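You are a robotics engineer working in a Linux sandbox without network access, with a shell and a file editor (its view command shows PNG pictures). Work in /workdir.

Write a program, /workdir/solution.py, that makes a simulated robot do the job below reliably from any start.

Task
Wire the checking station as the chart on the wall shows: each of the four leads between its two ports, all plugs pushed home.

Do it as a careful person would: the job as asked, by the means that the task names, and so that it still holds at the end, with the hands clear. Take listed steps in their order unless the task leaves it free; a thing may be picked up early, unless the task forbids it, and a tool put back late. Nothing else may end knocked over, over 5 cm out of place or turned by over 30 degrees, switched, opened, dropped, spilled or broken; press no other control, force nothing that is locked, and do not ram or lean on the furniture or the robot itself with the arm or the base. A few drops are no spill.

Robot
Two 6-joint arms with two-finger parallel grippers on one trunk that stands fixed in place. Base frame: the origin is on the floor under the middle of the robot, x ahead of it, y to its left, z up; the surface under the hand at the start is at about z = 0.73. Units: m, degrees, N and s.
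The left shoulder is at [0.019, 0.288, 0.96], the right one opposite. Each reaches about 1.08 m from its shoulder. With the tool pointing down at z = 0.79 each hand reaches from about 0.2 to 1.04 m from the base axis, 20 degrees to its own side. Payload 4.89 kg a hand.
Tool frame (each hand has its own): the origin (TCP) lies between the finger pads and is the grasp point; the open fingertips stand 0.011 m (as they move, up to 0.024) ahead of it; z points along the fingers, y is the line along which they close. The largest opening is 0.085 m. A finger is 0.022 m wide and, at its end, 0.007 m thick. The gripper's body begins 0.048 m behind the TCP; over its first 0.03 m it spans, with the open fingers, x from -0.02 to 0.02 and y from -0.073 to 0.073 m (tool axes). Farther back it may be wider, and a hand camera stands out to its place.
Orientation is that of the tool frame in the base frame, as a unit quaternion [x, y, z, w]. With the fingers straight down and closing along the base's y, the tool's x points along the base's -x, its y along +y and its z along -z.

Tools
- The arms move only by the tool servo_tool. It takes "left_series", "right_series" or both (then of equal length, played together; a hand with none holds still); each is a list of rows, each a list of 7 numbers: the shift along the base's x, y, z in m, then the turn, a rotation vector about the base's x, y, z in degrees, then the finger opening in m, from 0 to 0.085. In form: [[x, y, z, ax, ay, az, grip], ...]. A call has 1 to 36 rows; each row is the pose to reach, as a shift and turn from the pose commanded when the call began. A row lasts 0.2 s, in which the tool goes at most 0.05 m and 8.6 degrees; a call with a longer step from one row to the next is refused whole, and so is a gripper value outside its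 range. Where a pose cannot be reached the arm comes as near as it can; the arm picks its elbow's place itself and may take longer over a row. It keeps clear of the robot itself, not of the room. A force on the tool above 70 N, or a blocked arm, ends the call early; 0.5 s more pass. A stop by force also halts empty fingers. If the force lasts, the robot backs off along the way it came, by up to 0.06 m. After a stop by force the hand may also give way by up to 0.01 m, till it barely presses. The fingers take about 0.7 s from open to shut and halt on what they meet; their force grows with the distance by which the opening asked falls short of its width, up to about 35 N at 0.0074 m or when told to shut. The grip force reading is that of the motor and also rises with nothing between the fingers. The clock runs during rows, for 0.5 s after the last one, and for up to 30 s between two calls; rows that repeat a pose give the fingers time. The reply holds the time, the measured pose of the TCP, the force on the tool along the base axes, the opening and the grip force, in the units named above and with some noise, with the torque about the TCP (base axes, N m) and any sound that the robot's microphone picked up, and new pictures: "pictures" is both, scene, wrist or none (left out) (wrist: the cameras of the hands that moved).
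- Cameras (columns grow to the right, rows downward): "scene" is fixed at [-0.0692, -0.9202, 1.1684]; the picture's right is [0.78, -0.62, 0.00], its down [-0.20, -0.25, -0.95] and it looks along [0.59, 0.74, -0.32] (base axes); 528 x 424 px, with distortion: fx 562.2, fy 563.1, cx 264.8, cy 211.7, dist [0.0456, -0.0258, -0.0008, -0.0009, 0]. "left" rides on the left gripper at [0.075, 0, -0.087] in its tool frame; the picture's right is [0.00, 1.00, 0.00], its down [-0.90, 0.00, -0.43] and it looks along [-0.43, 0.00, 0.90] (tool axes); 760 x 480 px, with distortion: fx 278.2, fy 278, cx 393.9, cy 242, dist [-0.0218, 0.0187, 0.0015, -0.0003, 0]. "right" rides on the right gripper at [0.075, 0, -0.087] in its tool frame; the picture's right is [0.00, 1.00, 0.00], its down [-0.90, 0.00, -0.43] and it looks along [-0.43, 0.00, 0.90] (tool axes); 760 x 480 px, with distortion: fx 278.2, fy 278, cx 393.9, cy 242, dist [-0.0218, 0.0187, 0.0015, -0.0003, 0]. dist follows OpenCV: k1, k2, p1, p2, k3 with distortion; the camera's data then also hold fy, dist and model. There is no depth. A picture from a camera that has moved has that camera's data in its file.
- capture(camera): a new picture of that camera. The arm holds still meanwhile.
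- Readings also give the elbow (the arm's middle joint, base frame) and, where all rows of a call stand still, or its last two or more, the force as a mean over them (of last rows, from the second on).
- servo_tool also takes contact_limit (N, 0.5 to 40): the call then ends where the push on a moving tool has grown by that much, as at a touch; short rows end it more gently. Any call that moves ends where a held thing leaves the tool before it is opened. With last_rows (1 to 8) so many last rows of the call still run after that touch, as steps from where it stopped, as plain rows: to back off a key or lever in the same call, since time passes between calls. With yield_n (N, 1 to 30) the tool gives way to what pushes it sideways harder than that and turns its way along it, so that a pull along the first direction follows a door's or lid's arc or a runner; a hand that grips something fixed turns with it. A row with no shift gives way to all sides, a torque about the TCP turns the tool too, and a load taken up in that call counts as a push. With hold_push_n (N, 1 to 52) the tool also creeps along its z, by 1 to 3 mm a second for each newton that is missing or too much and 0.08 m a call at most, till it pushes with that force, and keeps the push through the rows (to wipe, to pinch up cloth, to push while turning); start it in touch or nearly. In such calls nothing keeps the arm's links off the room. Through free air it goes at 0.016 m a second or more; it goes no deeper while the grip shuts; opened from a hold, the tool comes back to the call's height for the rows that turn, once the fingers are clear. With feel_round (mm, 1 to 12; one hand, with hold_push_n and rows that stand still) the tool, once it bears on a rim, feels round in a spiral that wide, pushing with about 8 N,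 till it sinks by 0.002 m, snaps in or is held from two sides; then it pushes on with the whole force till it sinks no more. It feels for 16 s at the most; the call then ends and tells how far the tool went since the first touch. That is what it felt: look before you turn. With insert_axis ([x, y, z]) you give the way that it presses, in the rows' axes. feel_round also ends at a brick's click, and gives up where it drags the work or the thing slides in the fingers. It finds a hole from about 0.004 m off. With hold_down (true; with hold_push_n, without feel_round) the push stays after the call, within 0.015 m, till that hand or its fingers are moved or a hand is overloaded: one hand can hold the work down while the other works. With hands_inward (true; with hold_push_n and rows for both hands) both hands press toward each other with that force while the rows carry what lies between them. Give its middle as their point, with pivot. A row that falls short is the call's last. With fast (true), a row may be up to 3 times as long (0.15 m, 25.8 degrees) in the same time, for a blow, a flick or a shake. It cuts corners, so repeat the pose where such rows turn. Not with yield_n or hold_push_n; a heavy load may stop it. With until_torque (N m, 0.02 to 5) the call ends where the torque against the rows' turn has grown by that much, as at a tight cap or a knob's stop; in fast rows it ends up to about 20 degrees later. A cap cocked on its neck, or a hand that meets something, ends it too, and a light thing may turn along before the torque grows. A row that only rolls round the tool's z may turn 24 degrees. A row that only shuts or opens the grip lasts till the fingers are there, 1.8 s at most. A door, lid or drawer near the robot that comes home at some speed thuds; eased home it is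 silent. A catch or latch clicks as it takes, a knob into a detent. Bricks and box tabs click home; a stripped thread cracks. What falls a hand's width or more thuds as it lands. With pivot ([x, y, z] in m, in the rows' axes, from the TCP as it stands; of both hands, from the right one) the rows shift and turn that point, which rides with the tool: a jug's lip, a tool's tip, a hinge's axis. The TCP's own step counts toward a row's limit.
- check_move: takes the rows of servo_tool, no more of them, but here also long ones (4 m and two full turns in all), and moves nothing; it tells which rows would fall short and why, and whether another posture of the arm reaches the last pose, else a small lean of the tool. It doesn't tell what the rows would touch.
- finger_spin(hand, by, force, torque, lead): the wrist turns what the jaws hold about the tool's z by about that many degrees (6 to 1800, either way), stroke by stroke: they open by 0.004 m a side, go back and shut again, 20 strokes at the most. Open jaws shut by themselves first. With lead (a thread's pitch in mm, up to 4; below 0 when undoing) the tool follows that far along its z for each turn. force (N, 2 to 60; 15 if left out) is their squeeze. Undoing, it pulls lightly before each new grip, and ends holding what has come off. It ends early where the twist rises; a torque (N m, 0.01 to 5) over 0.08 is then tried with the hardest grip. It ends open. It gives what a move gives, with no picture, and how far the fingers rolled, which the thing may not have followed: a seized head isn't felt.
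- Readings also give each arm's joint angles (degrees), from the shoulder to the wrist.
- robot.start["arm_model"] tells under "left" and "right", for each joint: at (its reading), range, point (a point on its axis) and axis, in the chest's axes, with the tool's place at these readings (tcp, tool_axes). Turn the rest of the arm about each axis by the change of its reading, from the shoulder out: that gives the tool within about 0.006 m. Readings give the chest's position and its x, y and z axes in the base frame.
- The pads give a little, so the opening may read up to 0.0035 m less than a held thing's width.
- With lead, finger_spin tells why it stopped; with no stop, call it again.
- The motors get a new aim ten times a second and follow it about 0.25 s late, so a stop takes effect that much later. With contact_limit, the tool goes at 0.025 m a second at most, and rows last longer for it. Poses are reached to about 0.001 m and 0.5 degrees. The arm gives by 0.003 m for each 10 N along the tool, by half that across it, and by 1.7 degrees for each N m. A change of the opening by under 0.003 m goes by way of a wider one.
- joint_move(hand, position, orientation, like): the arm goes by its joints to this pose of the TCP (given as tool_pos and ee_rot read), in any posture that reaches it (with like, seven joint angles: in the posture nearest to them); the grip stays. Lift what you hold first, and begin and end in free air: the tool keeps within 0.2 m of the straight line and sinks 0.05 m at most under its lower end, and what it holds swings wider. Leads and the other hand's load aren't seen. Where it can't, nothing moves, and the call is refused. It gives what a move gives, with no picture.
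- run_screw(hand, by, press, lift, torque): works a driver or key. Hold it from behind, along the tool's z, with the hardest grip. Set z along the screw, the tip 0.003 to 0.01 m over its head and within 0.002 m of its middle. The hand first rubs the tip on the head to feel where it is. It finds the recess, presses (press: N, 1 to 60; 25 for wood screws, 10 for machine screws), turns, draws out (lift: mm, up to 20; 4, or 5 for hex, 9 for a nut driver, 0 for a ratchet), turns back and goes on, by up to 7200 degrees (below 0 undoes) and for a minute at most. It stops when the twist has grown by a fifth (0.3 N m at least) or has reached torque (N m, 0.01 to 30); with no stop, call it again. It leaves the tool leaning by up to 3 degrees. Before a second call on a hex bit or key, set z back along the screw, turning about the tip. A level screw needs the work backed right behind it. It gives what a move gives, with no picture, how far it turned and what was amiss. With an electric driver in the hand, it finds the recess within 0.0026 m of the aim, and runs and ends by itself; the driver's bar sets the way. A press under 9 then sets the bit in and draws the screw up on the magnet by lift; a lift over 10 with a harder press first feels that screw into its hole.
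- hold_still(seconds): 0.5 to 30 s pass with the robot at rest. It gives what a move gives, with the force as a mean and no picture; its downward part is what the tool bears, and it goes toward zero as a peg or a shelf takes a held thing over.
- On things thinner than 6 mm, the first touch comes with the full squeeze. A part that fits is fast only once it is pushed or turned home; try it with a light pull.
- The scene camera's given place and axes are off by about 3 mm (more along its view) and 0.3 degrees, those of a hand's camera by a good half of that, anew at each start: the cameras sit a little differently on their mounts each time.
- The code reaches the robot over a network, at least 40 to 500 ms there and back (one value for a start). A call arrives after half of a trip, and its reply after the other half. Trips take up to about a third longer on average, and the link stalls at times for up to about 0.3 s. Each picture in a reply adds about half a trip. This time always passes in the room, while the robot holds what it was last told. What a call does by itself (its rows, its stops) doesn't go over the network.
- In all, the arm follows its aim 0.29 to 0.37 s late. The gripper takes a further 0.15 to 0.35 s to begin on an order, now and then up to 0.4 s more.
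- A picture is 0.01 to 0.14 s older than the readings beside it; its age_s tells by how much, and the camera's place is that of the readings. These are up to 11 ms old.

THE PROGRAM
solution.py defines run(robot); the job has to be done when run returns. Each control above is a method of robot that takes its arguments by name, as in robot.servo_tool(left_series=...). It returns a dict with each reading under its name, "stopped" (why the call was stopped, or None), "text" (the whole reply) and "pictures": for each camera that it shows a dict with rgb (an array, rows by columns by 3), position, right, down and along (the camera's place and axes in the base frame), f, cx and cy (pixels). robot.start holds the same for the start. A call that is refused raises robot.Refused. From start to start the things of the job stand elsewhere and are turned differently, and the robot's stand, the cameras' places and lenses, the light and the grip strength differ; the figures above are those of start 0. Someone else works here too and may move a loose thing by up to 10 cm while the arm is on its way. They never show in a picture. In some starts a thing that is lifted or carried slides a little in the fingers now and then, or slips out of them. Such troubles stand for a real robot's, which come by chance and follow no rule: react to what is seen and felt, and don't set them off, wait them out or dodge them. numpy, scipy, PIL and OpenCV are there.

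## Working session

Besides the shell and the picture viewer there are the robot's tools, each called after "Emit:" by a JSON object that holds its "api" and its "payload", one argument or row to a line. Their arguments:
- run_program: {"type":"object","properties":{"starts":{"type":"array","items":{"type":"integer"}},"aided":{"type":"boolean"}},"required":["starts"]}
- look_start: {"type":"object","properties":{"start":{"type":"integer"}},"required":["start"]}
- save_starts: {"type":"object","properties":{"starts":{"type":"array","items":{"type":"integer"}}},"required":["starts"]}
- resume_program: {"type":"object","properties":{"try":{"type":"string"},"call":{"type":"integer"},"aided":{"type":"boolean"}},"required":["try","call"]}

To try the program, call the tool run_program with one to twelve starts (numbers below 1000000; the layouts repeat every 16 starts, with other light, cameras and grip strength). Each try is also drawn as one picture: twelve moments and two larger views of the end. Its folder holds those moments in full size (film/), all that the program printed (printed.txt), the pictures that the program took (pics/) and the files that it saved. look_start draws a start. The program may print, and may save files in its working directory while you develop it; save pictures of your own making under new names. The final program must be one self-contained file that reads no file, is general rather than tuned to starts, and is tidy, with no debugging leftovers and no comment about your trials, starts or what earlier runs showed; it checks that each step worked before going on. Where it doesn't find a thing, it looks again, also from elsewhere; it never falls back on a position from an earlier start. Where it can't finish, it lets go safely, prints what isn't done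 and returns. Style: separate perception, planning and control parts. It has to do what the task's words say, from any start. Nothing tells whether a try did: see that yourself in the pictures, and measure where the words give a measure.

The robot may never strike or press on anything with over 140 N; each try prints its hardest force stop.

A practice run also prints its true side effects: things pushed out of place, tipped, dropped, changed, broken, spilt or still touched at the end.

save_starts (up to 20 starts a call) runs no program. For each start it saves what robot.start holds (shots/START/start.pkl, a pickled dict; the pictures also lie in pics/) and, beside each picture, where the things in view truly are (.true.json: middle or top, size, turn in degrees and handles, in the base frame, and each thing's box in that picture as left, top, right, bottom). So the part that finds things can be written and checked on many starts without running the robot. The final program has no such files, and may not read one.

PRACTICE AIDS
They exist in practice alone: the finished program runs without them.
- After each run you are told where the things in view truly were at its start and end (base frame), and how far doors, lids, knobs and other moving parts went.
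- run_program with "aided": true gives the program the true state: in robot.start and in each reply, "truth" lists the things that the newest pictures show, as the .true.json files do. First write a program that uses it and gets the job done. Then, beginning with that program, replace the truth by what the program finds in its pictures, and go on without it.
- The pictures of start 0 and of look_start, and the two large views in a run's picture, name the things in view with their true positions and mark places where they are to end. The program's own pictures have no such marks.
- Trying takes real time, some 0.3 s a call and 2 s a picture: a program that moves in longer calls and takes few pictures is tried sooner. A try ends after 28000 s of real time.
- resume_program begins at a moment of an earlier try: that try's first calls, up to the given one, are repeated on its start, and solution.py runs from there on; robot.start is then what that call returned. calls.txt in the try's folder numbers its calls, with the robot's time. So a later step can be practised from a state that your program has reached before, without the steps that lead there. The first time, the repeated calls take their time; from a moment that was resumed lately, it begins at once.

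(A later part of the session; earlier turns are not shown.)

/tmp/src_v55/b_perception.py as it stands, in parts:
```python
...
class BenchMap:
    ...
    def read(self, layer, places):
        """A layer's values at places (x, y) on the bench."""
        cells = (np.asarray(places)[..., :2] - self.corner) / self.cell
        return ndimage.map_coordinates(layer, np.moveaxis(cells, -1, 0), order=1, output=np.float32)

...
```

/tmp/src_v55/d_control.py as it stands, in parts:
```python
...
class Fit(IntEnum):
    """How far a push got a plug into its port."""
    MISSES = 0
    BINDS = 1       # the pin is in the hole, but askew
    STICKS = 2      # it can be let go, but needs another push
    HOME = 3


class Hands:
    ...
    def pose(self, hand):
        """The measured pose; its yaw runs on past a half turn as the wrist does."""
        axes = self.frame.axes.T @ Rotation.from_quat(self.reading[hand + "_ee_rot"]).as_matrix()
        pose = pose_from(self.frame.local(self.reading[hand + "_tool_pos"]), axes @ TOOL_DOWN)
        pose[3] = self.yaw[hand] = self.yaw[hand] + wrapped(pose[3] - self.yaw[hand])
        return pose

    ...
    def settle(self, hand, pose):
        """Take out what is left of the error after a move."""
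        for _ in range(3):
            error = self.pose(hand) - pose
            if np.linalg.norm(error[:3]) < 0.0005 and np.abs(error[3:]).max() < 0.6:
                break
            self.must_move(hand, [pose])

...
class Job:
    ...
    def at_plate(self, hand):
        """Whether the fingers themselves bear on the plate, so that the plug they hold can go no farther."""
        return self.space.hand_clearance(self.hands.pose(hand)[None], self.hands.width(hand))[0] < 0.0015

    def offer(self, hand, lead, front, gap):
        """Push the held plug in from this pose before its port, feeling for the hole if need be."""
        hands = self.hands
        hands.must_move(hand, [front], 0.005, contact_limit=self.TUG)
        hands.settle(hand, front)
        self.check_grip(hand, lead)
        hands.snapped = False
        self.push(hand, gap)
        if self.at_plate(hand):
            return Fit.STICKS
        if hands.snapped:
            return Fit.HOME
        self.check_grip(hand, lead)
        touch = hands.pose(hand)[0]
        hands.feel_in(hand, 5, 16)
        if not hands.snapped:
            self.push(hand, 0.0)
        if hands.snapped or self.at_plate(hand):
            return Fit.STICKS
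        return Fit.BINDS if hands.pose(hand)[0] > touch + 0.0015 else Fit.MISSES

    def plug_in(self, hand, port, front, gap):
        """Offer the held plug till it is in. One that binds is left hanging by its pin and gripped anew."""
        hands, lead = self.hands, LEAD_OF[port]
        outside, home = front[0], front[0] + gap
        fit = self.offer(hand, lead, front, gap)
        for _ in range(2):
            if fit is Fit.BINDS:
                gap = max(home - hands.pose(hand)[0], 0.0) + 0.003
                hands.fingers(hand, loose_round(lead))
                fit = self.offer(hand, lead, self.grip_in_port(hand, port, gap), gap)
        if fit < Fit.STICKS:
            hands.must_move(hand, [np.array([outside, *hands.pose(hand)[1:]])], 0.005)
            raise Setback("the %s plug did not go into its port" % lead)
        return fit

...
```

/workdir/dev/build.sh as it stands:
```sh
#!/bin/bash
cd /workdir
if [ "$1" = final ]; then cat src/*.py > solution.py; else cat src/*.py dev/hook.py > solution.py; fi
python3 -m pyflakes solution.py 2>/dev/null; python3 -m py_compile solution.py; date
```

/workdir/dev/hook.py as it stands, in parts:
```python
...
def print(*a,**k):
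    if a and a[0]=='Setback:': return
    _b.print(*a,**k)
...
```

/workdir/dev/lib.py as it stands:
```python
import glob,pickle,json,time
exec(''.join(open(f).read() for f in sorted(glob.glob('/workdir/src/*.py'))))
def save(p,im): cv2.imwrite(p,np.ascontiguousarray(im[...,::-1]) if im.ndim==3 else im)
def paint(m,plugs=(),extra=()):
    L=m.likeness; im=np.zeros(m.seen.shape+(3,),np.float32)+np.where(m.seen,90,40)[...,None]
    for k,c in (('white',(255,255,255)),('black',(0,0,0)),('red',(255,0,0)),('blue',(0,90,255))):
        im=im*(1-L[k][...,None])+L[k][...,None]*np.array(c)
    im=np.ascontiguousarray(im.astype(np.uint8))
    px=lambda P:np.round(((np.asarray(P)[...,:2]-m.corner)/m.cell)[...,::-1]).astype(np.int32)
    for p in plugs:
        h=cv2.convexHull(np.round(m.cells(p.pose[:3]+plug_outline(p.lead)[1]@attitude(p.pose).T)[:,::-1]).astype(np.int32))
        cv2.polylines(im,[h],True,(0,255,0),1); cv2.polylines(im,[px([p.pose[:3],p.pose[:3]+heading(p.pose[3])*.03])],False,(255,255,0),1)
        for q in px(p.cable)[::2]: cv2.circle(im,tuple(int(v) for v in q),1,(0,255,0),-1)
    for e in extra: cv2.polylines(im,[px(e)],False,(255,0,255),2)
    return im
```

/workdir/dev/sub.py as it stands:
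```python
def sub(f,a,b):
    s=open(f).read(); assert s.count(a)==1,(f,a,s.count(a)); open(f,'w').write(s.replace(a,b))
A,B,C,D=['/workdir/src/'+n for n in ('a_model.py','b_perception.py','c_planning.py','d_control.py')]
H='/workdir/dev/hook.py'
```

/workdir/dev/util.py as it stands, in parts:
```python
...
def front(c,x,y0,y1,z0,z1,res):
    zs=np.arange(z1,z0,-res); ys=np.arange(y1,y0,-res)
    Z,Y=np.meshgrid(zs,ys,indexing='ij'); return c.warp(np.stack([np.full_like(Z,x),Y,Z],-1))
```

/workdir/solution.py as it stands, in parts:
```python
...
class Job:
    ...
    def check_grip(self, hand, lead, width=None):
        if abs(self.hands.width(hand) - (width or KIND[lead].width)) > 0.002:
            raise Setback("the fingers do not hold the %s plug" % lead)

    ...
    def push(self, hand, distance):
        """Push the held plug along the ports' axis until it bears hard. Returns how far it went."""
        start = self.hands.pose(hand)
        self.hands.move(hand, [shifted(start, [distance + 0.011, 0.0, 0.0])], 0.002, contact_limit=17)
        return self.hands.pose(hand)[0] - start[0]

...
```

View /workdir/runs/031_start197/film.png

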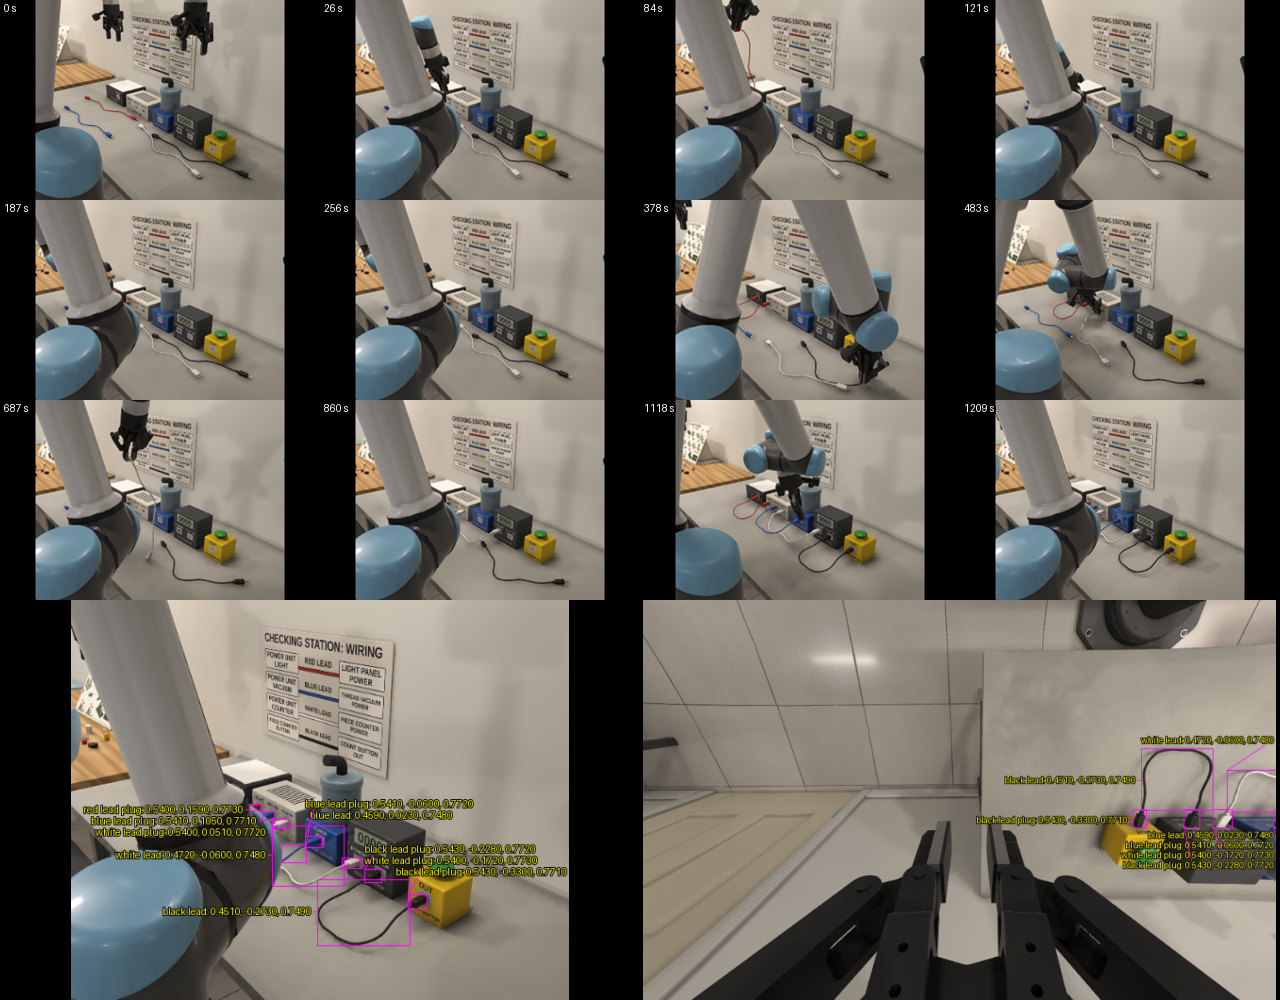

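```bash
cd /workdir; sed -n '40,128p' runs/031_start197/log.txt | cut -c1-200; sed -n '476,516p' runs/031_start197/log.txt | cut -c1-200
```

```text
   #34 t93 l [-0.137, 0.624, 0.4405] [-18.4, 25.1, 0.0] F[-0.1, 0.4, -0.3] w0.0130 {'contact_limit': 6.0}  
   #35 t104 l [-0.1293, 0.5887, 0.308] [-80.3, 25.0, 0.1] F[-0.8, -0.8, -0.5] w0.0130 {'contact_limit': 6.0}  
   #36 t114 l [-0.0799, 0.4893, 0.1189] [-40.1, 25.0, -0.4] F[-0.5, -0.3, 0.5] w0.0129 {'contact_limit': 6.0}  
   #37 t117 l [-0.0421, 0.489, 0.0889] [-0.0, 25.2, 0.3] F[0.3, -0.2, -0.7] w0.0129 {'contact_limit': 6.0}  
   #38 t120 l [-0.0434, 0.4884, 0.0613] [-0.1, 25.0, -0.1] F[0.3, -0.2, -0.7] w0.0129 {'contact_limit': 6.0}  
   #39 t121 l [-0.0451, 0.4882, 0.0633] [0.3, 25.0, -0.1] F[0.7, 0.3, -1.0] w0.0129   
   #40 t122 l [-0.0444, 0.489, 0.0625] [-0.1, 24.8, 0.5] F[-0.3, -0.0, -0.1] w0.0129   
   #41 t123 l [-0.0436, 0.4898, 0.0632] [-0.1, 25.0, -0.0] F[0.8, 0.4, 0.1] w0.0129   
   #42 t127 l [-0.0244, 0.4898, 0.0628] [-0.0, 24.4, -0.2] F[-1.0, -0.2, -0.1] w0.0129 {'contact_limit': 17} stopped in row 15 (left hand): the force on the tool changed by as much as was asked; the c
   #43 t136 l [-0.0205, 0.4885, 0.068] [0.1, 23.9, 0.0] F[-8.4, 0.7, 0.7] w0.0129 {'hold_push_n': 16, 'feel_round': 5} stopped in row 4 (left hand): it sank and bears again, or is held from two sides;
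   #44 t137 l [-0.0203, 0.4885, 0.0682] [0.1, 23.4, 0.0] F[-1.2, -0.0, -0.2] w0.0129 {'contact_limit': 17} stopped in row 5 (left hand): the force on the tool changed by as much as was asked; the comm
offer (0.0s) lean 25 STICKS
   #45 t139 l [-0.0204, 0.4885, 0.0682] [0.2, 24.1, 0.1] F[-0.5, -0.2, -0.2] w0.0249   
   #46 t140 l [-0.0249, 0.4892, 0.0636] [0.2, 25.1, -0.1] F[-0.1, 0.1, 0.0] w0.0249 {'contact_limit': 6.0}  
   #47 t142 l [-0.0257, 0.4883, 0.0625] [-0.3, 25.1, -0.1] F[-0.2, 0.4, 0.2] w0.0249   
   #48 t143 l [-0.0263, 0.489, 0.0635] [0.2, 24.7, 0.2] F[0.3, 0.0, 0.2] w0.0249   
   #49 t144 l [-0.0255, 0.4884, 0.0634] [-0.3, 25.1, -0.1] F[0.8, -0.1, -0.7] w0.0249   
   #50 t146 l [-0.0256, 0.4885, 0.0633] [-0.3, 25.1, -0.1] F[-0.4, 0.5, 0.2] w0.0130   
   #51 t147 l [-0.0238, 0.4888, 0.0636] [-0.4, 24.6, -0.3] F[0.1, -1.2, 0.2] w0.0125 {'contact_limit': 17} stopped in row 5 (left hand): the force on the tool changed by as much as was asked; the comm
press_home (0.0s) went 0.0018
   #52 t149 l [-0.0238, 0.4887, 0.0636] [-0.5, 25.0, 0.0] F[-0.0, 0.2, 0.1] w0.0249   
   #53 t151 l [-0.0235, 0.489, 0.0877] [-0.5, 25.0, 0.0] F[0.8, -0.1, -0.2] w0.0249   
insert (0.1s) done
   #54 t153 l [-0.083, 0.5901, 0.2971] [0.3, -7.0, -0.2] F[0.5, 0.4, 0.4] w0.0200   
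   #55 look 12 left bench_from
   #56 t156 r [-0.0838, 0.0998, 0.2959] [0.1, -7.0, 0.1] F[0.9, -0.5, 0.5] w0.0203   
   #57 look 13 right bench_from
survey (4.0s) white(-0.096,-0.020,262 q0.75 n84) blue(-0.215,0.700,96 q0.72 n84) red(-0.179,0.757,98 q0.69 n83) blue(-0.188,0.349,273 q0.74 n84) black(0.011,-0.116,284 q0.72 n84) black(-0.055,0.230,10
next_step (0.1s) PICK left red(-0.179,0.757,98 q0.69 n83) -> light panel POWER open 0.025 cost 0  over []
   #58 t164 r [-0.1712, -0.3306, 0.3494] [0.1, 0.1, -0.1] F[-0.3, 0.1, -0.5] w0.0203   
   #59 t169 l [-0.1803, 0.7464, 0.0737] [97.7, 25.3, 0.2] F[0.1, 0.3, -0.8] w0.0248   
   #60 look 14 left look_closely
look_closely (0.1s) red(-0.179,0.757,96 q0.69 n83)
   #61 check None
INJECT slide -2.3 -12.4
   #62 t171 l [-0.177, 0.7442, 0.0439] [96.6, 12.7, -0.2] F[0.1, 0.1, -0.1] w0.0248   
   #63 t173 l [-0.1768, 0.7428, 0.0282] [96.7, 12.5, 0.2] F[0.5, 0.0, 0.8] w0.0248 {'contact_limit': 4}  
   #64 t175 l [-0.1768, 0.7428, 0.0283] [96.1, 12.4, 0.2] F[-0.2, 0.1, 0.0] w0.0133   
   #65 t178 l [-0.1778, 0.7473, 0.0873] [96.5, 24.9, 0.0] F[0.0, -0.1, -0.5] w0.0133 {'contact_limit': 6.0}  
take (0.1s) 0.0283
   #66 t187 l [-0.044, 0.5882, 0.0885] [0.1, 25.2, -0.3] F[1.0, 0.1, -0.1] w0.0133 {'contact_limit': 6.0}  
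   #67 t189 l [-0.0449, 0.5903, 0.0636] [0.0, 24.7, 0.0] F[-0.0, 1.2, 0.0] w0.0133 {'contact_limit': 6.0}  
   #68 t190 l [-0.043, 0.5902, 0.0632] [0.0, 25.2, 0.0] F[-1.8, 0.6, 0.7] w0.0133   
   #69 t192 l [-0.0444, 0.5899, 0.0644] [0.0, 25.3, 0.1] F[-0.0, 0.2, -0.1] w0.0133   
   #70 t193 l [-0.0432, 0.5901, 0.0644] [0.0, 24.5, 0.0] F[-0.0, 0.2, 0.0] w0.0133   
   #71 t195 l [-0.0432, 0.59, 0.0645] [0.0, 24.5, 0.2] F[-0.5, 0.8, 0.1] w0.0133 {'contact_limit': 17} stopped in row 5 (left hand): the force on the tool changed by as much as was asked; the commande
   #72 t212 l [-0.0426, 0.5903, 0.07] [0.3, 24.2, -0.4] F[-7.9, 0.1, -0.4] w0.0126 {'hold_push_n': 16, 'feel_round': 5}  ['the left tool went since the first touch: [0.0002, 0.0004, 0.0054]']
   #73 t214 l [-0.0428, 0.5898, 0.0703] [0.3, 24.2, -0.2] F[-3.0, 1.7, 0.1] w0.0134 {'contact_limit': 17} stopped in row 5 (left hand): the force on the tool changed by as much as was asked; the comma
offer (0.0s) lean 25 MISSES
   #74 t215 l [-0.043, 0.5893, 0.0707] [0.4, 24.6, -0.5] F[0.1, 0.4, 0.4] w0.0134   
SETBACK in insert the red plug did not go into its port
   #75 t218 l [-0.1092, 0.5894, 0.0703] [0.4, 24.6, -0.5] F[0.3, 0.4, 0.4] w0.0129 {'contact_limit': 6.0}  
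   #76 t221 l [-0.1103, 0.5897, 0.0297] [0.4, 24.5, -0.5] F[-0.5, -0.8, 0.6] w0.0129 {'contact_limit': 4}  
   #77 t223 l [-0.1103, 0.5897, 0.0297] [0.4, 24.5, -0.5] F[-0.2, -0.2, -0.2] w0.0230   
   #78 t226 l [-0.1095, 0.5897, 0.0886] [0.4, 24.6, -0.5] F[-0.4, 0.3, 0.1] w0.0230 {'contact_limit': 15}  
   #79 t229 l [-0.0852, 0.5914, 0.2938] [-0.1, -6.9, -0.1] F[-0.2, 0.6, -0.2] w0.0203   
   #80 look 15 left bench_from
   #81 t232 r [-0.0865, 0.0991, 0.2936] [0.0, -6.8, -0.1] F[-0.6, 0.6, 1.2] w0.0203   
   #82 look 16 right bench_from
survey (4.8s) red(-0.093,0.593,-4 q0.79 n82) blue(-0.215,0.700,96 q0.72 n84) white(-0.096,-0.020,266 q0.73 n84) blue(-0.188,0.348,272 q0.76 n84) black(0.011,-0.116,281 q0.71 n84) black(-0.055,0.230,10
next_step (0.1s) PICK left red(-0.093,0.593,-4 q0.79 n82) -> light panel POWER open 0.025 cost 0  over []
   #83 t241 r [-0.1714, -0.3297, 0.3527] [0.1, -0.2, 0.5] F[0.1, -0.4, 0.0] w0.0203   
   #84 t243 l [-0.1061, 0.5918, 0.0772] [-3.6, 24.8, 0.0] F[0.2, -0.9, 0.8] w0.0251   
   #85 look 17 left look_closely
look_closely (0.1s) red(-0.092,0.594,-4 q0.79 n82)
   #86 check None
INJECT slide 3.4 -8.1
   #87 t245 l [-0.0995, 0.5959, 0.0441] [-3.5, 17.1, 0.2] F[1.4, 0.2, -0.1] w0.0251   
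   #88 t247 l [-0.0982, 0.5941, 0.0288] [-3.6, 16.9, -0.2] F[0.3, 0.0, 0.5] w0.0251 {'contact_limit': 4}  
   #89 t249 l [-0.0983, 0.5941, 0.0288] [-3.6, 16.9, -0.2] F[0.1, -0.1, -0.0] w0.0129   
   #90 t252 l [-0.1032, 0.5939, 0.0881] [-3.6, 24.7, -0.1] F[-0.1, -0.2, -0.5] w0.0129 {'contact_limit': 6.0}  
take (0.1s) 0.0288
   #91 t256 l [-0.0459, 0.5893, 0.0873] [0.1, 25.3, 0.4] F[-1.0, 0.2, 0.5] w0.0129 {'contact_limit': 6.0}  
   #92 t258 l [-0.0431, 0.5906, 0.0637] [-0.1, 25.0, 0.1] F[1.0, 0.4, 0.4] w0.0129 {'contact_limit': 6.0}  
   #93 t259 l [-0.0438, 0.5897, 0.0648] [-0.1, 25.0, -0.0] F[-0.4, 0.6, 0.4] w0.0129   
   #94 t260 l [-0.0445, 0.5906, 0.0646] [0.5, 24.8, -0.0] F[0.5, 0.2, -0.2] w0.0129   
   #95 t261 l [-0.0439, 0.59, 0.0646] [-0.2, 25.3, -0.4] F[0.5, 0.0, 0.3] w0.0129   
   #96 t265 l [-0.0233, 0.5899, 0.0613] [0.1, 23.9, -0.3] F[0.6, -0.1, 0.1] w0.0129 {'contact_limit': 17} stopped in row 16 (left hand): the force on the tool changed by as much as was asked; the comm
offer (0.0s) lean 25 HOME
   #97 t267 l [-0.0233, 0.5899, 0.0613] [0.1, 23.9, -0.3] F[0.1, -0.2, 0.1] w0.0249   
   #98 t268 l [-0.0247, 0.5897, 0.0875] [0.1, 23.9, -0.3] F[-0.6, -0.5, 0.2] w0.0249   
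insert (0.0s) done
   #99 t270 l [-0.0855, 0.5911, 0.2946] [0.0, -6.9, -0.1] F[0.4, 0.1, 0.8] w0.0200   
   #100 look 18 left bench_from
   #101 t274 r [-0.086, 0.0985, 0.2959] [0.0, -6.8, 0.1] F[0.1, -0.6, -0.3] w0.0203   
   #102 look 19 right bench_from
survey (4.7s) blue(-0.215,0.700,95 q0.72 n84) white(-0.096,-0.020,262 q0.73 n84) blue(-0.188,0.348,273 q0.75 n84) black(0.011,-0.116,282 q0.69 n84) black(-0.056,0.229,102 q0.60 n84) white(-0.051,0.328
next_step (0.1s) LICK right white(-0.096,-0.020,262 q0.73 n84) -> power unit COUNTER open 0.029 cost 0 [-0.16, 0.18, 75.0] over []
   #103 t282 l [-0.1758, 0.9858, 0.3492] [-0.1, 0.2, 0.0] F[0.0, -0.1, 0.0] w0.0200   
   #379 t1138 l [-0.0647, 0.6216, 0.1211] [140.0, -15.3, 0.0] F[-0.8, -0.0, -0.3] w0.0198   
   #380 look 60 left inspect
inspect (0.4s) doubt {'power unit LIGHT': 5.2, 'light panel POWER': 1.7}
   #381 t1144 l [-0.0363, 0.5205, 0.0957] [32.3, 15.9, -0.1] F[0.1, 0.9, -0.9] w0.0244   
   #382 t1146 l [-0.0295, 0.4885, 0.0887] [-0.1, 25.0, 0.1] F[0.1, -0.1, 0.0] w0.0244   
   #383 t1148 l [-0.0299, 0.4892, 0.0632] [-0.1, 25.0, 0.1] F[-0.9, -0.3, -0.7] w0.0244 {'contact_limit': 6.0}  
   #384 t1150 l [-0.03, 0.4891, 0.0633] [-0.1, 25.0, 0.1] F[-0.2, -0.5, 0.1] w0.0132   
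   #385 t1152 l [-0.0257, 0.4889, 0.0632] [-0.1, 25.0, 0.1] F[-1.0, -0.3, -0.1] w0.0127 {'contact_limit': 17} stopped in row 7 (left hand): the force on the tool changed by as much as was asked; the c
press_home (0.0s) went 0.0043
   #386 t1154 l [-0.0257, 0.4888, 0.0632] [-0.1, 25.0, 0.1] F[-0.0, -0.0, 0.3] w0.0246   
   #387 t1155 l [-0.0251, 0.4899, 0.0874] [-0.1, 25.0, 0.1] F[0.6, -0.5, 0.6] w0.0246   
   #388 t1157 l [-0.0273, 0.5892, 0.0876] [0.2, 25.0, -0.2] F[0.8, 0.3, -0.2] w0.0246   
   #389 t1159 l [-0.0258, 0.591, 0.0635] [-0.1, 25.1, -0.1] F[-0.3, -0.4, 0.1] w0.0246 {'contact_limit': 6.0}  
   #390 t1160 l [-0.0255, 0.5896, 0.0635] [-0.1, 25.1, -0.1] F[0.1, -0.2, -0.5] w0.0246   
   #391 t1161 l [-0.0266, 0.5899, 0.0635] [0.3, 25.3, 0.3] F[0.6, -0.2, 0.0] w0.0246   
   #392 t1163 l [-0.0264, 0.5898, 0.0636] [0.3, 25.0, 0.6] F[0.1, -0.3, 0.3] w0.0132   
   #393 t1165 l [-0.0261, 0.5897, 0.0638] [0.4, 24.6, 0.3] F[-0.7, -0.7, 0.2] w0.0132 {'contact_limit': 17} stopped in row 6 (left hand): the force on the tool changed by as much as was asked; the com
press_home (0.0s) went 0.0003
   #394 t1167 l [-0.0262, 0.5897, 0.0638] [0.4, 25.3, 0.3] F[-0.3, -0.2, 0.1] w0.0248   
   #395 t1168 l [-0.0268, 0.5903, 0.0874] [0.4, 25.3, 0.3] F[-0.3, 1.3, -0.3] w0.0248   
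   #396 t1172 l [-0.176, 0.9887, 0.3511] [-0.2, -0.2, -0.2] F[0.2, 0.5, 0.1] w0.0200   
   #397 t1177 r [-0.0795, -0.0148, 0.1505] [121.6, -13.0, 0.2] F[0.3, 0.0, 0.3] w0.0199   
   #398 t1178 r [-0.0651, 0.0334, 0.1229] [140.2, -15.1, -0.2] F[0.3, 0.1, 0.4] w0.0199   
   #399 look 61 right inspect
   #400 t1180 r [-0.0641, 0.132, 0.1213] [140.1, -14.9, 0.2] F[-0.1, 0.2, -0.2] w0.0199   
   #401 look 62 right inspect
   #402 t1182 r [-0.0649, 0.1905, 0.1211] [140.0, -15.0, -0.2] F[-0.2, -0.3, -0.3] w0.0199   
   #403 look 63 right inspect
   #404 t1184 r [-0.0657, 0.302, 0.1221] [140.0, -15.1, -0.2] F[0.1, 0.4, 0.5] w0.0199   
   #405 look 64 right inspect
   #406 t1189 r [-0.1605, -0.2479, 0.3203] [18.3, -2.2, 0.3] F[-0.0, 0.2, 0.4] w0.0199   
   #407 t1190 r [-0.1707, -0.3333, 0.3487] [-0.3, 0.5, 0.0] F[0.2, 0.3, -1.0] w0.0199   
   #408 t1196 l [-0.0807, 0.4867, 0.1524] [121.8, -12.9, 0.2] F[0.1, -0.1, 0.0] w0.0200   
   #409 t1197 l [-0.0653, 0.4137, 0.1196] [139.8, -15.1, -0.2] F[-1.0, -0.2, -0.7] w0.0200   
   #410 look 65 left inspect
   #411 t1199 l [-0.0643, 0.4676, 0.1217] [140.3, -15.2, 0.4] F[-0.1, 0.3, 0.1] w0.0200   
   #412 look 66 left inspect
   #413 t1200 l [-0.0662, 0.5212, 0.1222] [139.7, -15.0, -0.2] F[0.0, -0.5, -0.3] w0.0200   
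   #414 look 67 left inspect
inspect (0.4s) doubt {}
   #415 t1202 l [-0.0701, 0.5215, 0.1219] [139.7, -14.9, -0.2] F[-0.4, 0.6, 0.7] w0.0200 {'contact_limit': 15}  
```

```bash
cd /workdir; grep -n 'heard' runs/031_start197/log.txt | sed 's/stopped in.*\[/ [/' | cut -c1-220; echo; grep -n 'heard\|^offer\|^press_home' runs/031_start192/log.txt | sed 's/stopped in.*\[/ [/' | cut -c1-200
```

```text
117:   #96 t265 l [-0.0233, 0.5899, 0.0613] [0.1, 23.9, -0.3] F[0.6, -0.1, 0.1] w0.0129 {'contact_limit': 17}  ['heard: snap']
220:   #175 t547 r [-0.1359, 0.2773, 0.4393] [-36.2, 25.4, -0.0] F[-0.1, 0.0, -0.2] w0.0301   ['heard: thud']
274:   #218 t717 l [-0.0232, 0.3809, 0.0616] [-0.5, 23.0, -0.6] F[-7.7, -0.0, 0.2] w0.0167 {'hold_push_n': 16, 'feel_round': 5}  [0.0094, -0.0004, -0.0035]', 'heard: snap']
330:   #262 t814 r [-0.0259, 0.1577, 0.0649] [0.0, 24.5, 0.2] F[-0.7, -1.0, -1.4] w0.0171 {'contact_limit': 17}  ['heard: snap']
361:   #286 t910 l [-0.0253, 0.4345, 0.0612] [-0.1, 24.1, 0.1] F[-0.9, 1.2, -0.9] w0.0127 {'contact_limit': 17}  ['heard: snap']
384:   #303 t953 r [-0.0251, 0.2702, 0.0656] [0.1, 24.3, -0.2] F[-0.8, -0.2, -0.9] w0.0129 {'contact_limit': 17}  ['heard: snap']
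427:   #338 t1058 r [-0.0312, 0.1021, 0.064] [0.3, 24.2, 0.1] F[-0.9, 0.3, -1.2] w0.0132 {'contact_limit': 17}  ['heard: snap']
453:   #358 t1104 r [-0.0253, -0.0002, 0.0641] [-0.1, 24.6, 0.1] F[-1.7, -0.8, -1.4] w0.0126 {'contact_limit': 17}  ['heard: snap']
483:   #385 t1152 l [-0.0257, 0.4889, 0.0632] [-0.1, 25.0, 0.1] F[-1.0, -0.3, -0.1] w0.0127 {'contact_limit': 17}  ['heard: snap']

47:   #41 t121 r [-0.0303, 0.1023, 0.0623] [0.0, 23.9, -0.0] F[-1.8, -0.2, -3.2] w0.0133 {'contact_limit': 17}  ['heard: snap']
48:offer (0.0s) lean 25 HOME
73:   #61 t169 r [-0.0262, 0.0004, 0.0638] [-0.4, 24.6, 0.0] F[-1.4, -4.2, 0.4] w0.0127 {'contact_limit': 17}  ['heard: snap']
74:offer (0.0s) lean 25 HOME
121:   #99 t291 r [-0.0209, 0.2705, 0.0619] [-0.8, 20.7, -0.6] F[-0.3, 0.0, -0.3] w0.0128 {'contact_limit': 17}  ['heard: snap']
122:offer (0.0s) lean 25 STICKS
128:press_home (0.0s) went 0.0005
157:offer (0.0s) lean 25 BINDS
165:   #134 t360 l [-0.0226, 0.4353, 0.0631] [-0.1, 24.6, -0.1] F[-1.1, -0.1, 0.0] w0.0132 {'contact_limit': 17}  ['heard: snap']
166:offer (0.0s) lean 25 HOME
194:   #157 t447 l [-0.0245, 0.4888, 0.0626] [0.0, 24.5, -0.0] F[-1.3, 0.1, -1.0] w0.0129 {'contact_limit': 17}  ['heard: snap']
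195:offer (0.0s) lean 25 HOME
219:   #175 t491 l [-0.0252, 0.5902, 0.0622] [-0.3, 23.7, 0.0] F[-0.5, -0.4, -2.9] w0.0132 {'contact_limit': 17}  ['heard: snap']
220:offer (0.0s) lean 25 HOME
244:   #192 t543 r [-0.1454, -0.0324, 0.4392] [-18.4, 25.6, -0.1] F[-0.1, 0.0, -0.2] w0.0295   ['heard: thud']
271:   #214 t629 r [-0.0223, 0.381, 0.0685] [-0.1, 22.0, -0.1] F[-8.1, 0.0, 0.6] w0.0169 {'hold_push_n': 16, 'feel_round': 5}  [0.0095, 0.0, 0.0037]', 'heard: snap']
272:offer (0.0s) lean 25 STICKS
280:press_home (0.0s) went 0.0005
308:   #243 t690 r [-0.0248, 0.1582, 0.0616] [-0.3, 21.7, -0.3] F[-8.4, 0.2, 0.4] w0.0171 {'hold_push_n': 16, 'feel_round': 5}  [0.0095, 0.0, -0.0025]', 'heard: snap']
309:offer (0.0s) lean 25 STICKS
317:press_home (0.0s) went 0.0003
349:press_home (0.0s) went 0.0004
```

```bash
cd /workdir; cat dev/pics.py; cat dev/rec.py | head -40; ls runs/031_start197 | head -20
```

```text
# dev/pics.py run cols scale x0,y0,x1,y1 idx...
import sys
exec(open('/workdir/dev/rec.py').read())
R=loadrec(sys.argv[1]); cols=int(sys.argv[2]); sc=float(sys.argv[3]); x0,y0,x1,y1=map(int,sys.argv[4].split(','))
ims=[]
idx=[]
for a in sys.argv[5:]:
    idx+= [int(a)] if a.lstrip('-').isdigit() else [i for i,r in enumerate(R) if r['who']==a]
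for i in idx:
    im=cv2.resize(viewof(R[i]).rgb[y0:y1,x0:x1],None,fx=sc,fy=sc,interpolation=cv2.INTER_CUBIC).copy()
    cv2.putText(im,str(i),(3,14),0,.5,(255,255,0),1); ims.append(im)
while len(ims)%cols: ims.append(ims[0]*0)
save('/tmp/a.png',np.vstack([np.hstack(ims[k:k+cols]) for k in range(0,len(ims),cols)]))
exec(open('/workdir/dev/lib.py').read())
def loadrec(run):
    model,chest,R=pickle.load(open(glob.glob('/workdir/runs/%s/rec.pkl'%run)[0],'rb'))
    return R
def viewof(r):
    p=dict(r['pic']); p['rgb']=cv2.imdecode(p['rgb'],cv2.IMREAD_COLOR)
    return View(p,Frame(r['origin'],r['yaw']),r['mount'])
def truthof(r):
    F=Frame(r['origin'],r['yaw'])
    return [(t['name'].split()[0],F.local(t['centre']),wrapped(t['yaw']+90-r['yaw']),t['tilt'],t) for t in (r['truth'] or [])]
def space_of(run,r):
    model,chest,R=pickle.load(open('/workdir/runs/%s/rec.pkl'%run,'rb'))
    st=dict(chest,arm_model=model); F=Frame(r['origin'],r['yaw'])
    P=Workspace({h:Arm(h,st,F) for h in HANDS},r['ports']); P.seated=set(r['seated']); return P
def surveys(R):
    groups=[]
    for i in [i for i,r in enumerate(R) if r['who']=='bench_from']:
        if groups and groups[-1][-1]==i-1 and R[i]['step'] is R[i-1]['step']: groups[-1].append(i)
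        else: groups.append([i])
    return groups
def layout_at(run,R,G):
    J=Job.__new__(Job); J.space=space_of(run,R[G[0]]); benches=[BenchMap(viewof(R[i]),J.space.fixtures()) for i in G]
    plugs=[p for b in benches for lead in CHART if J.space.free_ports(lead) for p in b.plugs(lead)]
    return J.space,J.layout_of(J.surest(plugs),benches)
calls.txt
film
film.png
log.txt
pics
printed.txt
rec.pkl
solution.py
```

```bash
cd /workdir; for d in runs/02[1456]_* runs/03[01]_*; do printf "%s:%s/%s " $(basename $d | sed 's/_start/-/') $(grep -c 'snap' $d/log.txt) $(grep -c '^insert.*done' $d/log.txt); done; echo; python3 - <<'EOF'
import glob,re
for f in sorted(glob.glob('/workdir/runs/02[456]_*/log.txt')+glob.glob('/workdir/runs/03*/log.txt')):
    L=open(f).read().split('\n'); snap=False; last=0
    for i,l in enumerate(L):
        if l.startswith('take'): snap=False; last=i
        if 'snap' in l: snap=True
        if l.startswith('insert') and 'done' in l and not snap:
            print(f.split('/')[-2],i,[x for x in L[last:i] if x.startswith(('offer','press'))],[x for x in L[i:] if x.startswith('inspect')][:1])
EOF
```

```text
021-129:8/8 021-131:8/8 021-134:8/8 021-135:8/8 021-138:8/8 021-140:8/8 021-143:8/8 021-145:8/8 021-150:8/8 021-154:8/8 024-160:8/8 024-162:8/8 024-164:8/8 024-165:6/6 024-168:8/8 024-169:8/8 024-171:6/6 024-173:8/8 025-176:8/8 025-179:8/8 025-183:8/8 025-187:8/8 025-188:8/8 025-190:8/8 026-160:8/8 026-165:8/8 026-171:6/6 026-177:6/6 026-180:6/6 026-182:6/6 026-186:8/8 026-191:8/8 030-177:8/8 030-183:8/8 030-187:8/8 030-190:8/8 031-192:8/8 031-193:8/8 031-194:8/8 031-195:8/8 031-197:8/8 031-198:8/8 
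031_start197 61 ['offer (0.0s) lean 25 STICKS', 'press_home (0.0s) went 0.0018'] ["inspect (0.4s) doubt {'power unit LIGHT': 5.2, 'light panel POWER': 1.7}"]
```

```bash
cd /workdir; python3 - <<'EOF'
exec(open('dev/sub.py').read())
sub(D,'''    BINDS = 1       # the pin is in the hole, but askew
    STICKS = 2      # it can be let go, but needs another push
    HOME = 3
''','''    BINDS = 1       # the pin is in the hole, but has not clicked
    CLICKED = 2     # it has clicked under a push that was askew or cut short, and gets another
    HOME = 3
''')
sub(D,'''        if self.at_plate(hand):
            return Fit.STICKS
        if hands.snapped:
            return Fit.HOME
''','''        if self.at_plate(hand):
            return Fit.CLICKED if hands.snapped else Fit.BINDS
        if hands.snapped:
            return Fit.HOME
''')
sub(D,'''        if hands.snapped or self.at_plate(hand):
            return Fit.STICKS
        return Fit.BINDS if hands.pose(hand)[0] > touch + 0.0015 else Fit.MISSES
''','''        if hands.snapped:
            return Fit.CLICKED
        return Fit.BINDS if hands.pose(hand)[0] > touch + 0.0015 else Fit.MISSES
''')
sub(D,'''"""Offer the held plug till it is in. One that binds''','''"""Offer the held plug till it clicks in. One that binds''')
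sub(D,'''        for _ in range(2):
            if fit is Fit.BINDS:''','''        for _ in range(3):
            if fit is Fit.BINDS:''')
sub(D,"if fit < Fit.STICKS:","if fit < Fit.CLICKED:")
EOF
sed -n '/def grip_in_port/,/def put_down/p' src/d_control.py
```

```text
    def grip_in_port(self, hand, port, gap):
        """Grip squarely a plug that sticks in its port, this far from home. Returns the hand's pose."""
        hands = self.hands
        pose = plugging_pose(self.space.ports[port], LEAD_OF[port], gap)
        hands.must_move(hand, [pose], 0.004, contact_limit=self.TUG)
        hands.settle(hand, pose)
        hands.fingers(hand, 0.0)
        if hands.width(hand) < 0.008:
            self.space.seated.discard(port)
            raise Setback("no plug sticks in %s" % port)
        return pose

    def press_home(self, hand, port, gap):
        """Push once more on a plug that sticks in its port. Returns how far it went."""
        self.grip_in_port(hand, port, gap)
        return self.push(hand, gap)

    def at_plate(self, hand):
        """Whether the fingers themselves bear on the plate, so that the plug they hold can go no farther."""
        return self.space.hand_clearance(self.hands.pose(hand)[None], self.hands.width(hand))[0] < 0.0015

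    def offer(self, hand, lead, front, gap):
        """Push the held plug in from this pose before its port, feeling for the hole if need be."""
        hands = self.hands
        hands.must_move(hand, [front], 0.005, contact_limit=self.TUG)
        hands.settle(hand, front)
        self.check_grip(hand, lead)
        hands.snapped = False
        self.push(hand, gap)
        if self.at_plate(hand):
            return Fit.CLICKED if hands.snapped else Fit.BINDS
        if hands.snapped:
            return Fit.HOME
        self.check_grip(hand, lead)
        touch = hands.pose(hand)[0]
        hands.feel_in(hand, 5, 16)
        if not hands.snapped:
            self.push(hand, 0.0)
        if hands.snapped:
            return Fit.CLICKED
        return Fit.BINDS if hands.pose(hand)[0] > touch + 0.0015 else Fit.MISSES

    def plug_in(self, hand, port, front, gap):
        """Offer the held plug till it clicks in. One that binds is left hanging by its pin and gripped anew."""
        hands, lead = self.hands, LEAD_OF[port]
        outside, home = front[0], front[0] + gap
        fit = self.offer(hand, lead, front, gap)
        for _ in range(3):
            if fit is Fit.BINDS:
                gap = max(home - hands.pose(hand)[0], 0.0) + 0.003
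                hands.fingers(hand, loose_round(lead))
                fit = self.offer(hand, lead, self.grip_in_port(hand, port, gap), gap)
        if fit < Fit.CLICKED:
            hands.must_move(hand, [np.array([outside, *hands.pose(hand)[1:]])], 0.005)
            raise Setback("the %s plug did not go into its port" % lead)
        return fit

    def insert(self, pick, grip_height):
        """Carry the held plug to its port, push it home and let go."""
        hands, hand, port, lead = self.hands, pick.hand, pick.port, pick.plug.lead
        self.lay_out(pick)
        gap, opening = KIND[lead].pin + 0.01, loose_round(lead)
        front = plugging_pose(self.space.ports[port], lead, gap, grip_height)
        self.go(hand, at_height(front, TRAVEL_HEIGHT), stride=0.015, heights=CARRYING_HEIGHTS, contact_limit=self.TUG)
        fit = self.plug_in(hand, port, front, gap)
        self.space.seated.add(port)
        self.in_port = True
        if fit is not Fit.HOME:
            hands.fingers(hand, opening)
            self.press_home(hand, port, 0.001)
        self.withdraw(hand, opening)

    def put_down(self, hand):
```

```bash
cd /workdir; python3 - <<'EOF'
exec(open('dev/sub.py').read())
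sub(D,'''        self.check_grip(hand, lead)
        hands.snapped = False
        self.push(hand, gap)
''','''        self.check_grip(hand, lead)
        self.push(hand, gap)
''')
sub(D,'''        outside, home = front[0], front[0] + gap
''','''        outside, home = front[0], front[0] + gap
        hands.snapped = False
''')
sub(D,"return Fit.BINDS if hands.pose(hand)[0] > touch + 0.0015 else Fit.MISSES","return Fit.BINDS if self.at_plate(hand) or hands.pose(hand)[0] > touch + 0.0015 else Fit.MISSES")
EOF
awk 'length>120' src/*.py; dev/build.sh; cat dev/fault.py >> solution.py; echo "_PDROP,_PSLIDE,_ANG=0,1,13" >> solution.py; python3 -m py_compile solution.py
```

```text
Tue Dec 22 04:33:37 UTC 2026
```

Emit:
{"api": "run_program", "payload": {
  "starts": [197,196,199,184,185]
}}

```text
start 197: the program ran to its end; ended at 951 s after 364 calls; force stops 0; side effects: none; picture: runs/032_start197/film.png
truly, at the start (base frame, m): red lead middle [0.493, 0.254, 0.733]; red lead plug middle [0.47, 0.428, 0.736], turned 9.0 degrees; red lead plug middle [0.523, 0.081, 0.736], turned -171.0 degrees; blue lead middle [0.35, 0.195, 0.733]; blue lead plug middle [0.341, 0.37, 0.736], turned 4.0 degrees; blue lead plug middle [0.367, 0.02, 0.736], turned -176.0 degrees; white lead middle [0.47, -0.175, 0.733]; white lead plug middle [0.504, -0.001, 0.735], turned -7.0 degrees; white lead plug middle [0.459, -0.349, 0.735], turned 173.0 degrees; black lead middle [0.521, -0.275, 0.733]; black lead plug middle [0.499, -0.097, 0.736], turned 11.0 degrees; black lead plug middle [0.566, -0.447, 0.736], turned -169.0 degrees
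truly, at the end (base frame, m): red lead middle [0.452, 0.21, 0.75]; red lead plug middle [0.54, 0.159, 0.773], turned -89.0 degrees; red lead plug middle [0.541, 0.26, 0.771], turned -90.0 degrees; blue lead middle [0.458, 0.022, 0.746]; blue lead plug middle [0.54, -0.06, 0.771], turned -90.0 degrees; blue lead plug middle [0.54, 0.105, 0.771], turned -90.0 degrees; white lead middle [0.468, -0.055, 0.749]; white lead plug middle [0.54, -0.172, 0.77], turned -91.0 degrees; white lead plug middle [0.54, 0.051, 0.771], turned -90.0 degrees; black lead middle [0.45, -0.275, 0.75]; black lead plug middle [0.543, -0.33, 0.771], turned -90.0 degrees; black lead plug middle [0.543, -0.228, 0.772], turned -90.0 degrees
All four leads are plugged in and checked.
L(~11)fgfhP(~-11)fgL(~-7)fhP(~-3)L(~-11)fhP(~11)fgTL(~-11)fgP(~6)fg!P(~-10)fgh 203MB

start 196: the program ran to its end; ended at 806 s after 274 calls; force stops 0; side effects: none; picture: runs/032_start196/film.png
truly, at the start (base frame, m): red lead middle [0.637, 0.32, 0.733]; red lead plug middle [0.678, 0.492, 0.736], turned -15.0 degrees; red lead plug middle [0.61, 0.146, 0.736], turned 169.0 degrees; blue lead middle [0.447, 0.126, 0.733]; blue lead plug middle [0.461, 0.301, 0.736], turned -3.0 degrees; blue lead plug middle [0.441, -0.05, 0.736], turned 177.0 degrees; white lead middle [0.554, -0.21, 0.732]; white lead plug middle [0.562, -0.035, 0.735], turned -1.0 degrees; white lead plug middle [0.553, -0.386, 0.735], turned 179.0 degrees; black lead middle [0.622, -0.287, 0.733]; black lead plug middle [0.593, -0.112, 0.736], turned 11.0 degrees; black lead plug middle [0.659, -0.462, 0.736], turned -169.0 degrees
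truly, at the end (base frame, m): red lead middle [0.551, 0.209, 0.748]; red lead plug middle [0.641, 0.159, 0.772], turned -90.0 degrees; red lead plug middle [0.64, 0.26, 0.771], turned -91.0 degrees; blue lead middle [0.551, 0.023, 0.751]; blue lead plug middle [0.64, 0.105, 0.773], turned -90.0 degrees; blue lead plug middle [0.641, -0.06, 0.772], turned -90.0 degrees; white lead middle [0.562, -0.06, 0.752]; white lead plug middle [0.64, 0.051, 0.772], turned -90.0 degrees; white lead plug middle [0.641, -0.172, 0.772], turned -90.0 degrees; black lead middle [0.553, -0.276, 0.749]; black lead plug middle [0.643, -0.33, 0.772], turned -90.0 degrees; black lead plug middle [0.643, -0.228, 0.772], turned -90.0 degrees
All four leads are plugged in and checked.
TL(~-3)fhP(~5)fgL(~3)P(~0)L(~9)fgfhP(~7)fgTL(~-2)P(~-7)fh 198MB

start 199: the program ran to its end; ended at 828 s after 291 calls; force stops 0; side effects: none; picture: runs/032_start199/film.png
truly, at the start (base frame, m): red lead middle [0.613, 0.148, 0.733]; red lead plug middle [0.59, 0.322, 0.736], turned 9.0 degrees; red lead plug middle [0.645, -0.025, 0.736], turned -171.0 degrees; blue lead middle [0.519, 0.191, 0.733]; blue lead plug middle [0.536, 0.367, 0.736], turned -4.0 degrees; blue lead plug middle [0.511, 0.016, 0.736], turned 176.0 degrees; white lead middle [0.554, -0.341, 0.732]; white lead plug middle [0.62, -0.178, 0.735], turned -21.0 degrees; white lead plug middle [0.495, -0.506, 0.735], turned 159.0 degrees; black lead middle [0.546, -0.198, 0.733]; black lead plug middle [0.604, -0.03, 0.736], turned -18.0 degrees; black lead plug middle [0.496, -0.369, 0.736], turned 162.0 degrees
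truly, at the end (base frame, m): red lead middle [0.552, 0.158, 0.749]; red lead plug middle [0.64, 0.109, 0.773], turned -89.0 degrees; red lead plug middle [0.64, 0.21, 0.771], turned -90.0 degrees; blue lead middle [0.558, -0.027, 0.747]; blue lead plug middle [0.64, -0.11, 0.771], turned -90.0 degrees; blue lead plug middle [0.64, 0.055, 0.771], turned -90.0 degrees; white lead middle [0.569, -0.11, 0.754]; white lead plug middle [0.641, -0.222, 0.772], turned -90.0 degrees; white lead plug middle [0.64, 0.001, 0.771], turned -90.0 degrees; black lead middle [0.553, -0.328, 0.75]; black lead plug middle [0.643, -0.38, 0.772], turned -90.0 degrees; black lead plug middle [0.643, -0.278, 0.772], turned -90.0 degrees
All four leads are plugged in and checked.
TL(~-11)fhP(~-1)L(~0)P(~-9)fgfhL(~-12)fhP(~-8)fhL(~11)fgfhP(~-7)fh 198MB

start 184: the program ran to its end; ended at 1323 s after 464 calls; force stops 0; side effects: none; picture: runs/032_start184/film.png
truly, at the start (base frame, m): red lead middle [0.569, 0.245, 0.733]; red lead plug middle [0.61, 0.416, 0.736], turned -12.0 degrees; red lead plug middle [0.536, 0.072, 0.736], turned 168.0 degrees; blue lead middle [0.507, 0.321, 0.733]; blue lead plug middle [0.549, 0.492, 0.736], turned -12.0 degrees; blue lead plug middle [0.473, 0.149, 0.736], turned 168.0 degrees; white lead middle [0.475, -0.207, 0.732]; white lead plug middle [0.491, -0.038, 0.735], turned -8.0 degrees; white lead plug middle [0.479, -0.375, 0.735], turned 173.0 degrees; black lead middle [0.482, -0.208, 0.734]; black lead plug middle [0.553, -0.043, 0.736], turned -20.0 degrees; black lead plug middle [0.409, -0.373, 0.736], turned 155.0 degrees
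truly, at the end (base frame, m): red lead middle [0.511, 0.204, 0.751]; red lead plug middle [0.591, 0.159, 0.771], turned -90.0 degrees; red lead plug middle [0.591, 0.26, 0.772], turned -90.0 degrees; blue lead middle [0.5, 0.022, 0.75]; blue lead plug middle [0.589, 0.105, 0.773], turned -89.0 degrees; blue lead plug middle [0.59, -0.06, 0.771], turned -90.0 degrees; white lead middle [0.518, -0.061, 0.756]; white lead plug middle [0.59, -0.172, 0.772], turned -90.0 degrees; black lead middle [0.495, -0.276, 0.75]; black lead plug middle [0.593, -0.228, 0.772], turned -90.0 degrees; black lead plug middle [0.593, -0.33, 0.772], turned -90.0 degrees
All four leads are plugged in and checked.
TL(~0)P(~6)fg!T!TP?(~5)fg!P?(~2)g!T?P?(~-5)L(~-10)!L(~9)fgP(~1)fgL(~-9)fhP(~12)fg!P(~7)fhL(~11)fgP(~-9)fh 240MB

start 185: the program ran to its end; ended at 691 s after 251 calls; force stops 0; side effects: none; picture: runs/032_start185/film.png
truly, at the start (base frame, m): red lead middle [0.615, 0.276, 0.733]; red lead plug middle [0.612, 0.452, 0.736], turned 3.0 degrees; red lead plug middle [0.627, 0.1, 0.736], turned -178.0 degrees; blue lead middle [0.508, 0.192, 0.733]; blue lead plug middle [0.539, 0.365, 0.736], turned -9.0 degrees; blue lead plug middle [0.486, 0.017, 0.736], turned 171.0 degrees; white lead middle [0.567, -0.125, 0.732]; white lead plug middle [0.554, 0.05, 0.735], turned 5.0 degrees; white lead plug middle [0.587, -0.299, 0.735], turned -175.0 degrees; black lead middle [0.622, -0.154, 0.733]; black lead plug middle [0.627, 0.023, 0.736], turned 0.0 degrees; black lead plug middle [0.626, -0.332, 0.736], turned 180.0 degrees
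truly, at the end (base frame, m): red lead middle [0.601, 0.259, 0.748]; red lead plug middle [0.69, 0.209, 0.771], turned -90.0 degrees; red lead plug middle [0.69, 0.31, 0.771], turned -90.0 degrees; blue lead middle [0.6, 0.072, 0.751]; blue lead plug middle [0.69, 0.155, 0.771], turned -91.0 degrees; blue lead plug middle [0.69, -0.01, 0.773], turned -90.0 degrees; white lead middle [0.611, -0.01, 0.752]; white lead plug middle [0.69, 0.101, 0.771], turned -90.0 degrees; white lead plug middle [0.69, -0.122, 0.773], turned -90.0 degrees; black lead middle [0.602, -0.228, 0.749]; black lead plug middle [0.693, -0.28, 0.772], turned -90.0 degrees; black lead plug middle [0.693, -0.178, 0.772], turned -90.0 degrees
All four leads are plugged in and checked.
L(~0)P(~7)fgL(~-11)fgP(~-2)L(~-6)P(~12)fgL(~-10)fgP(~-3) 199MB
```

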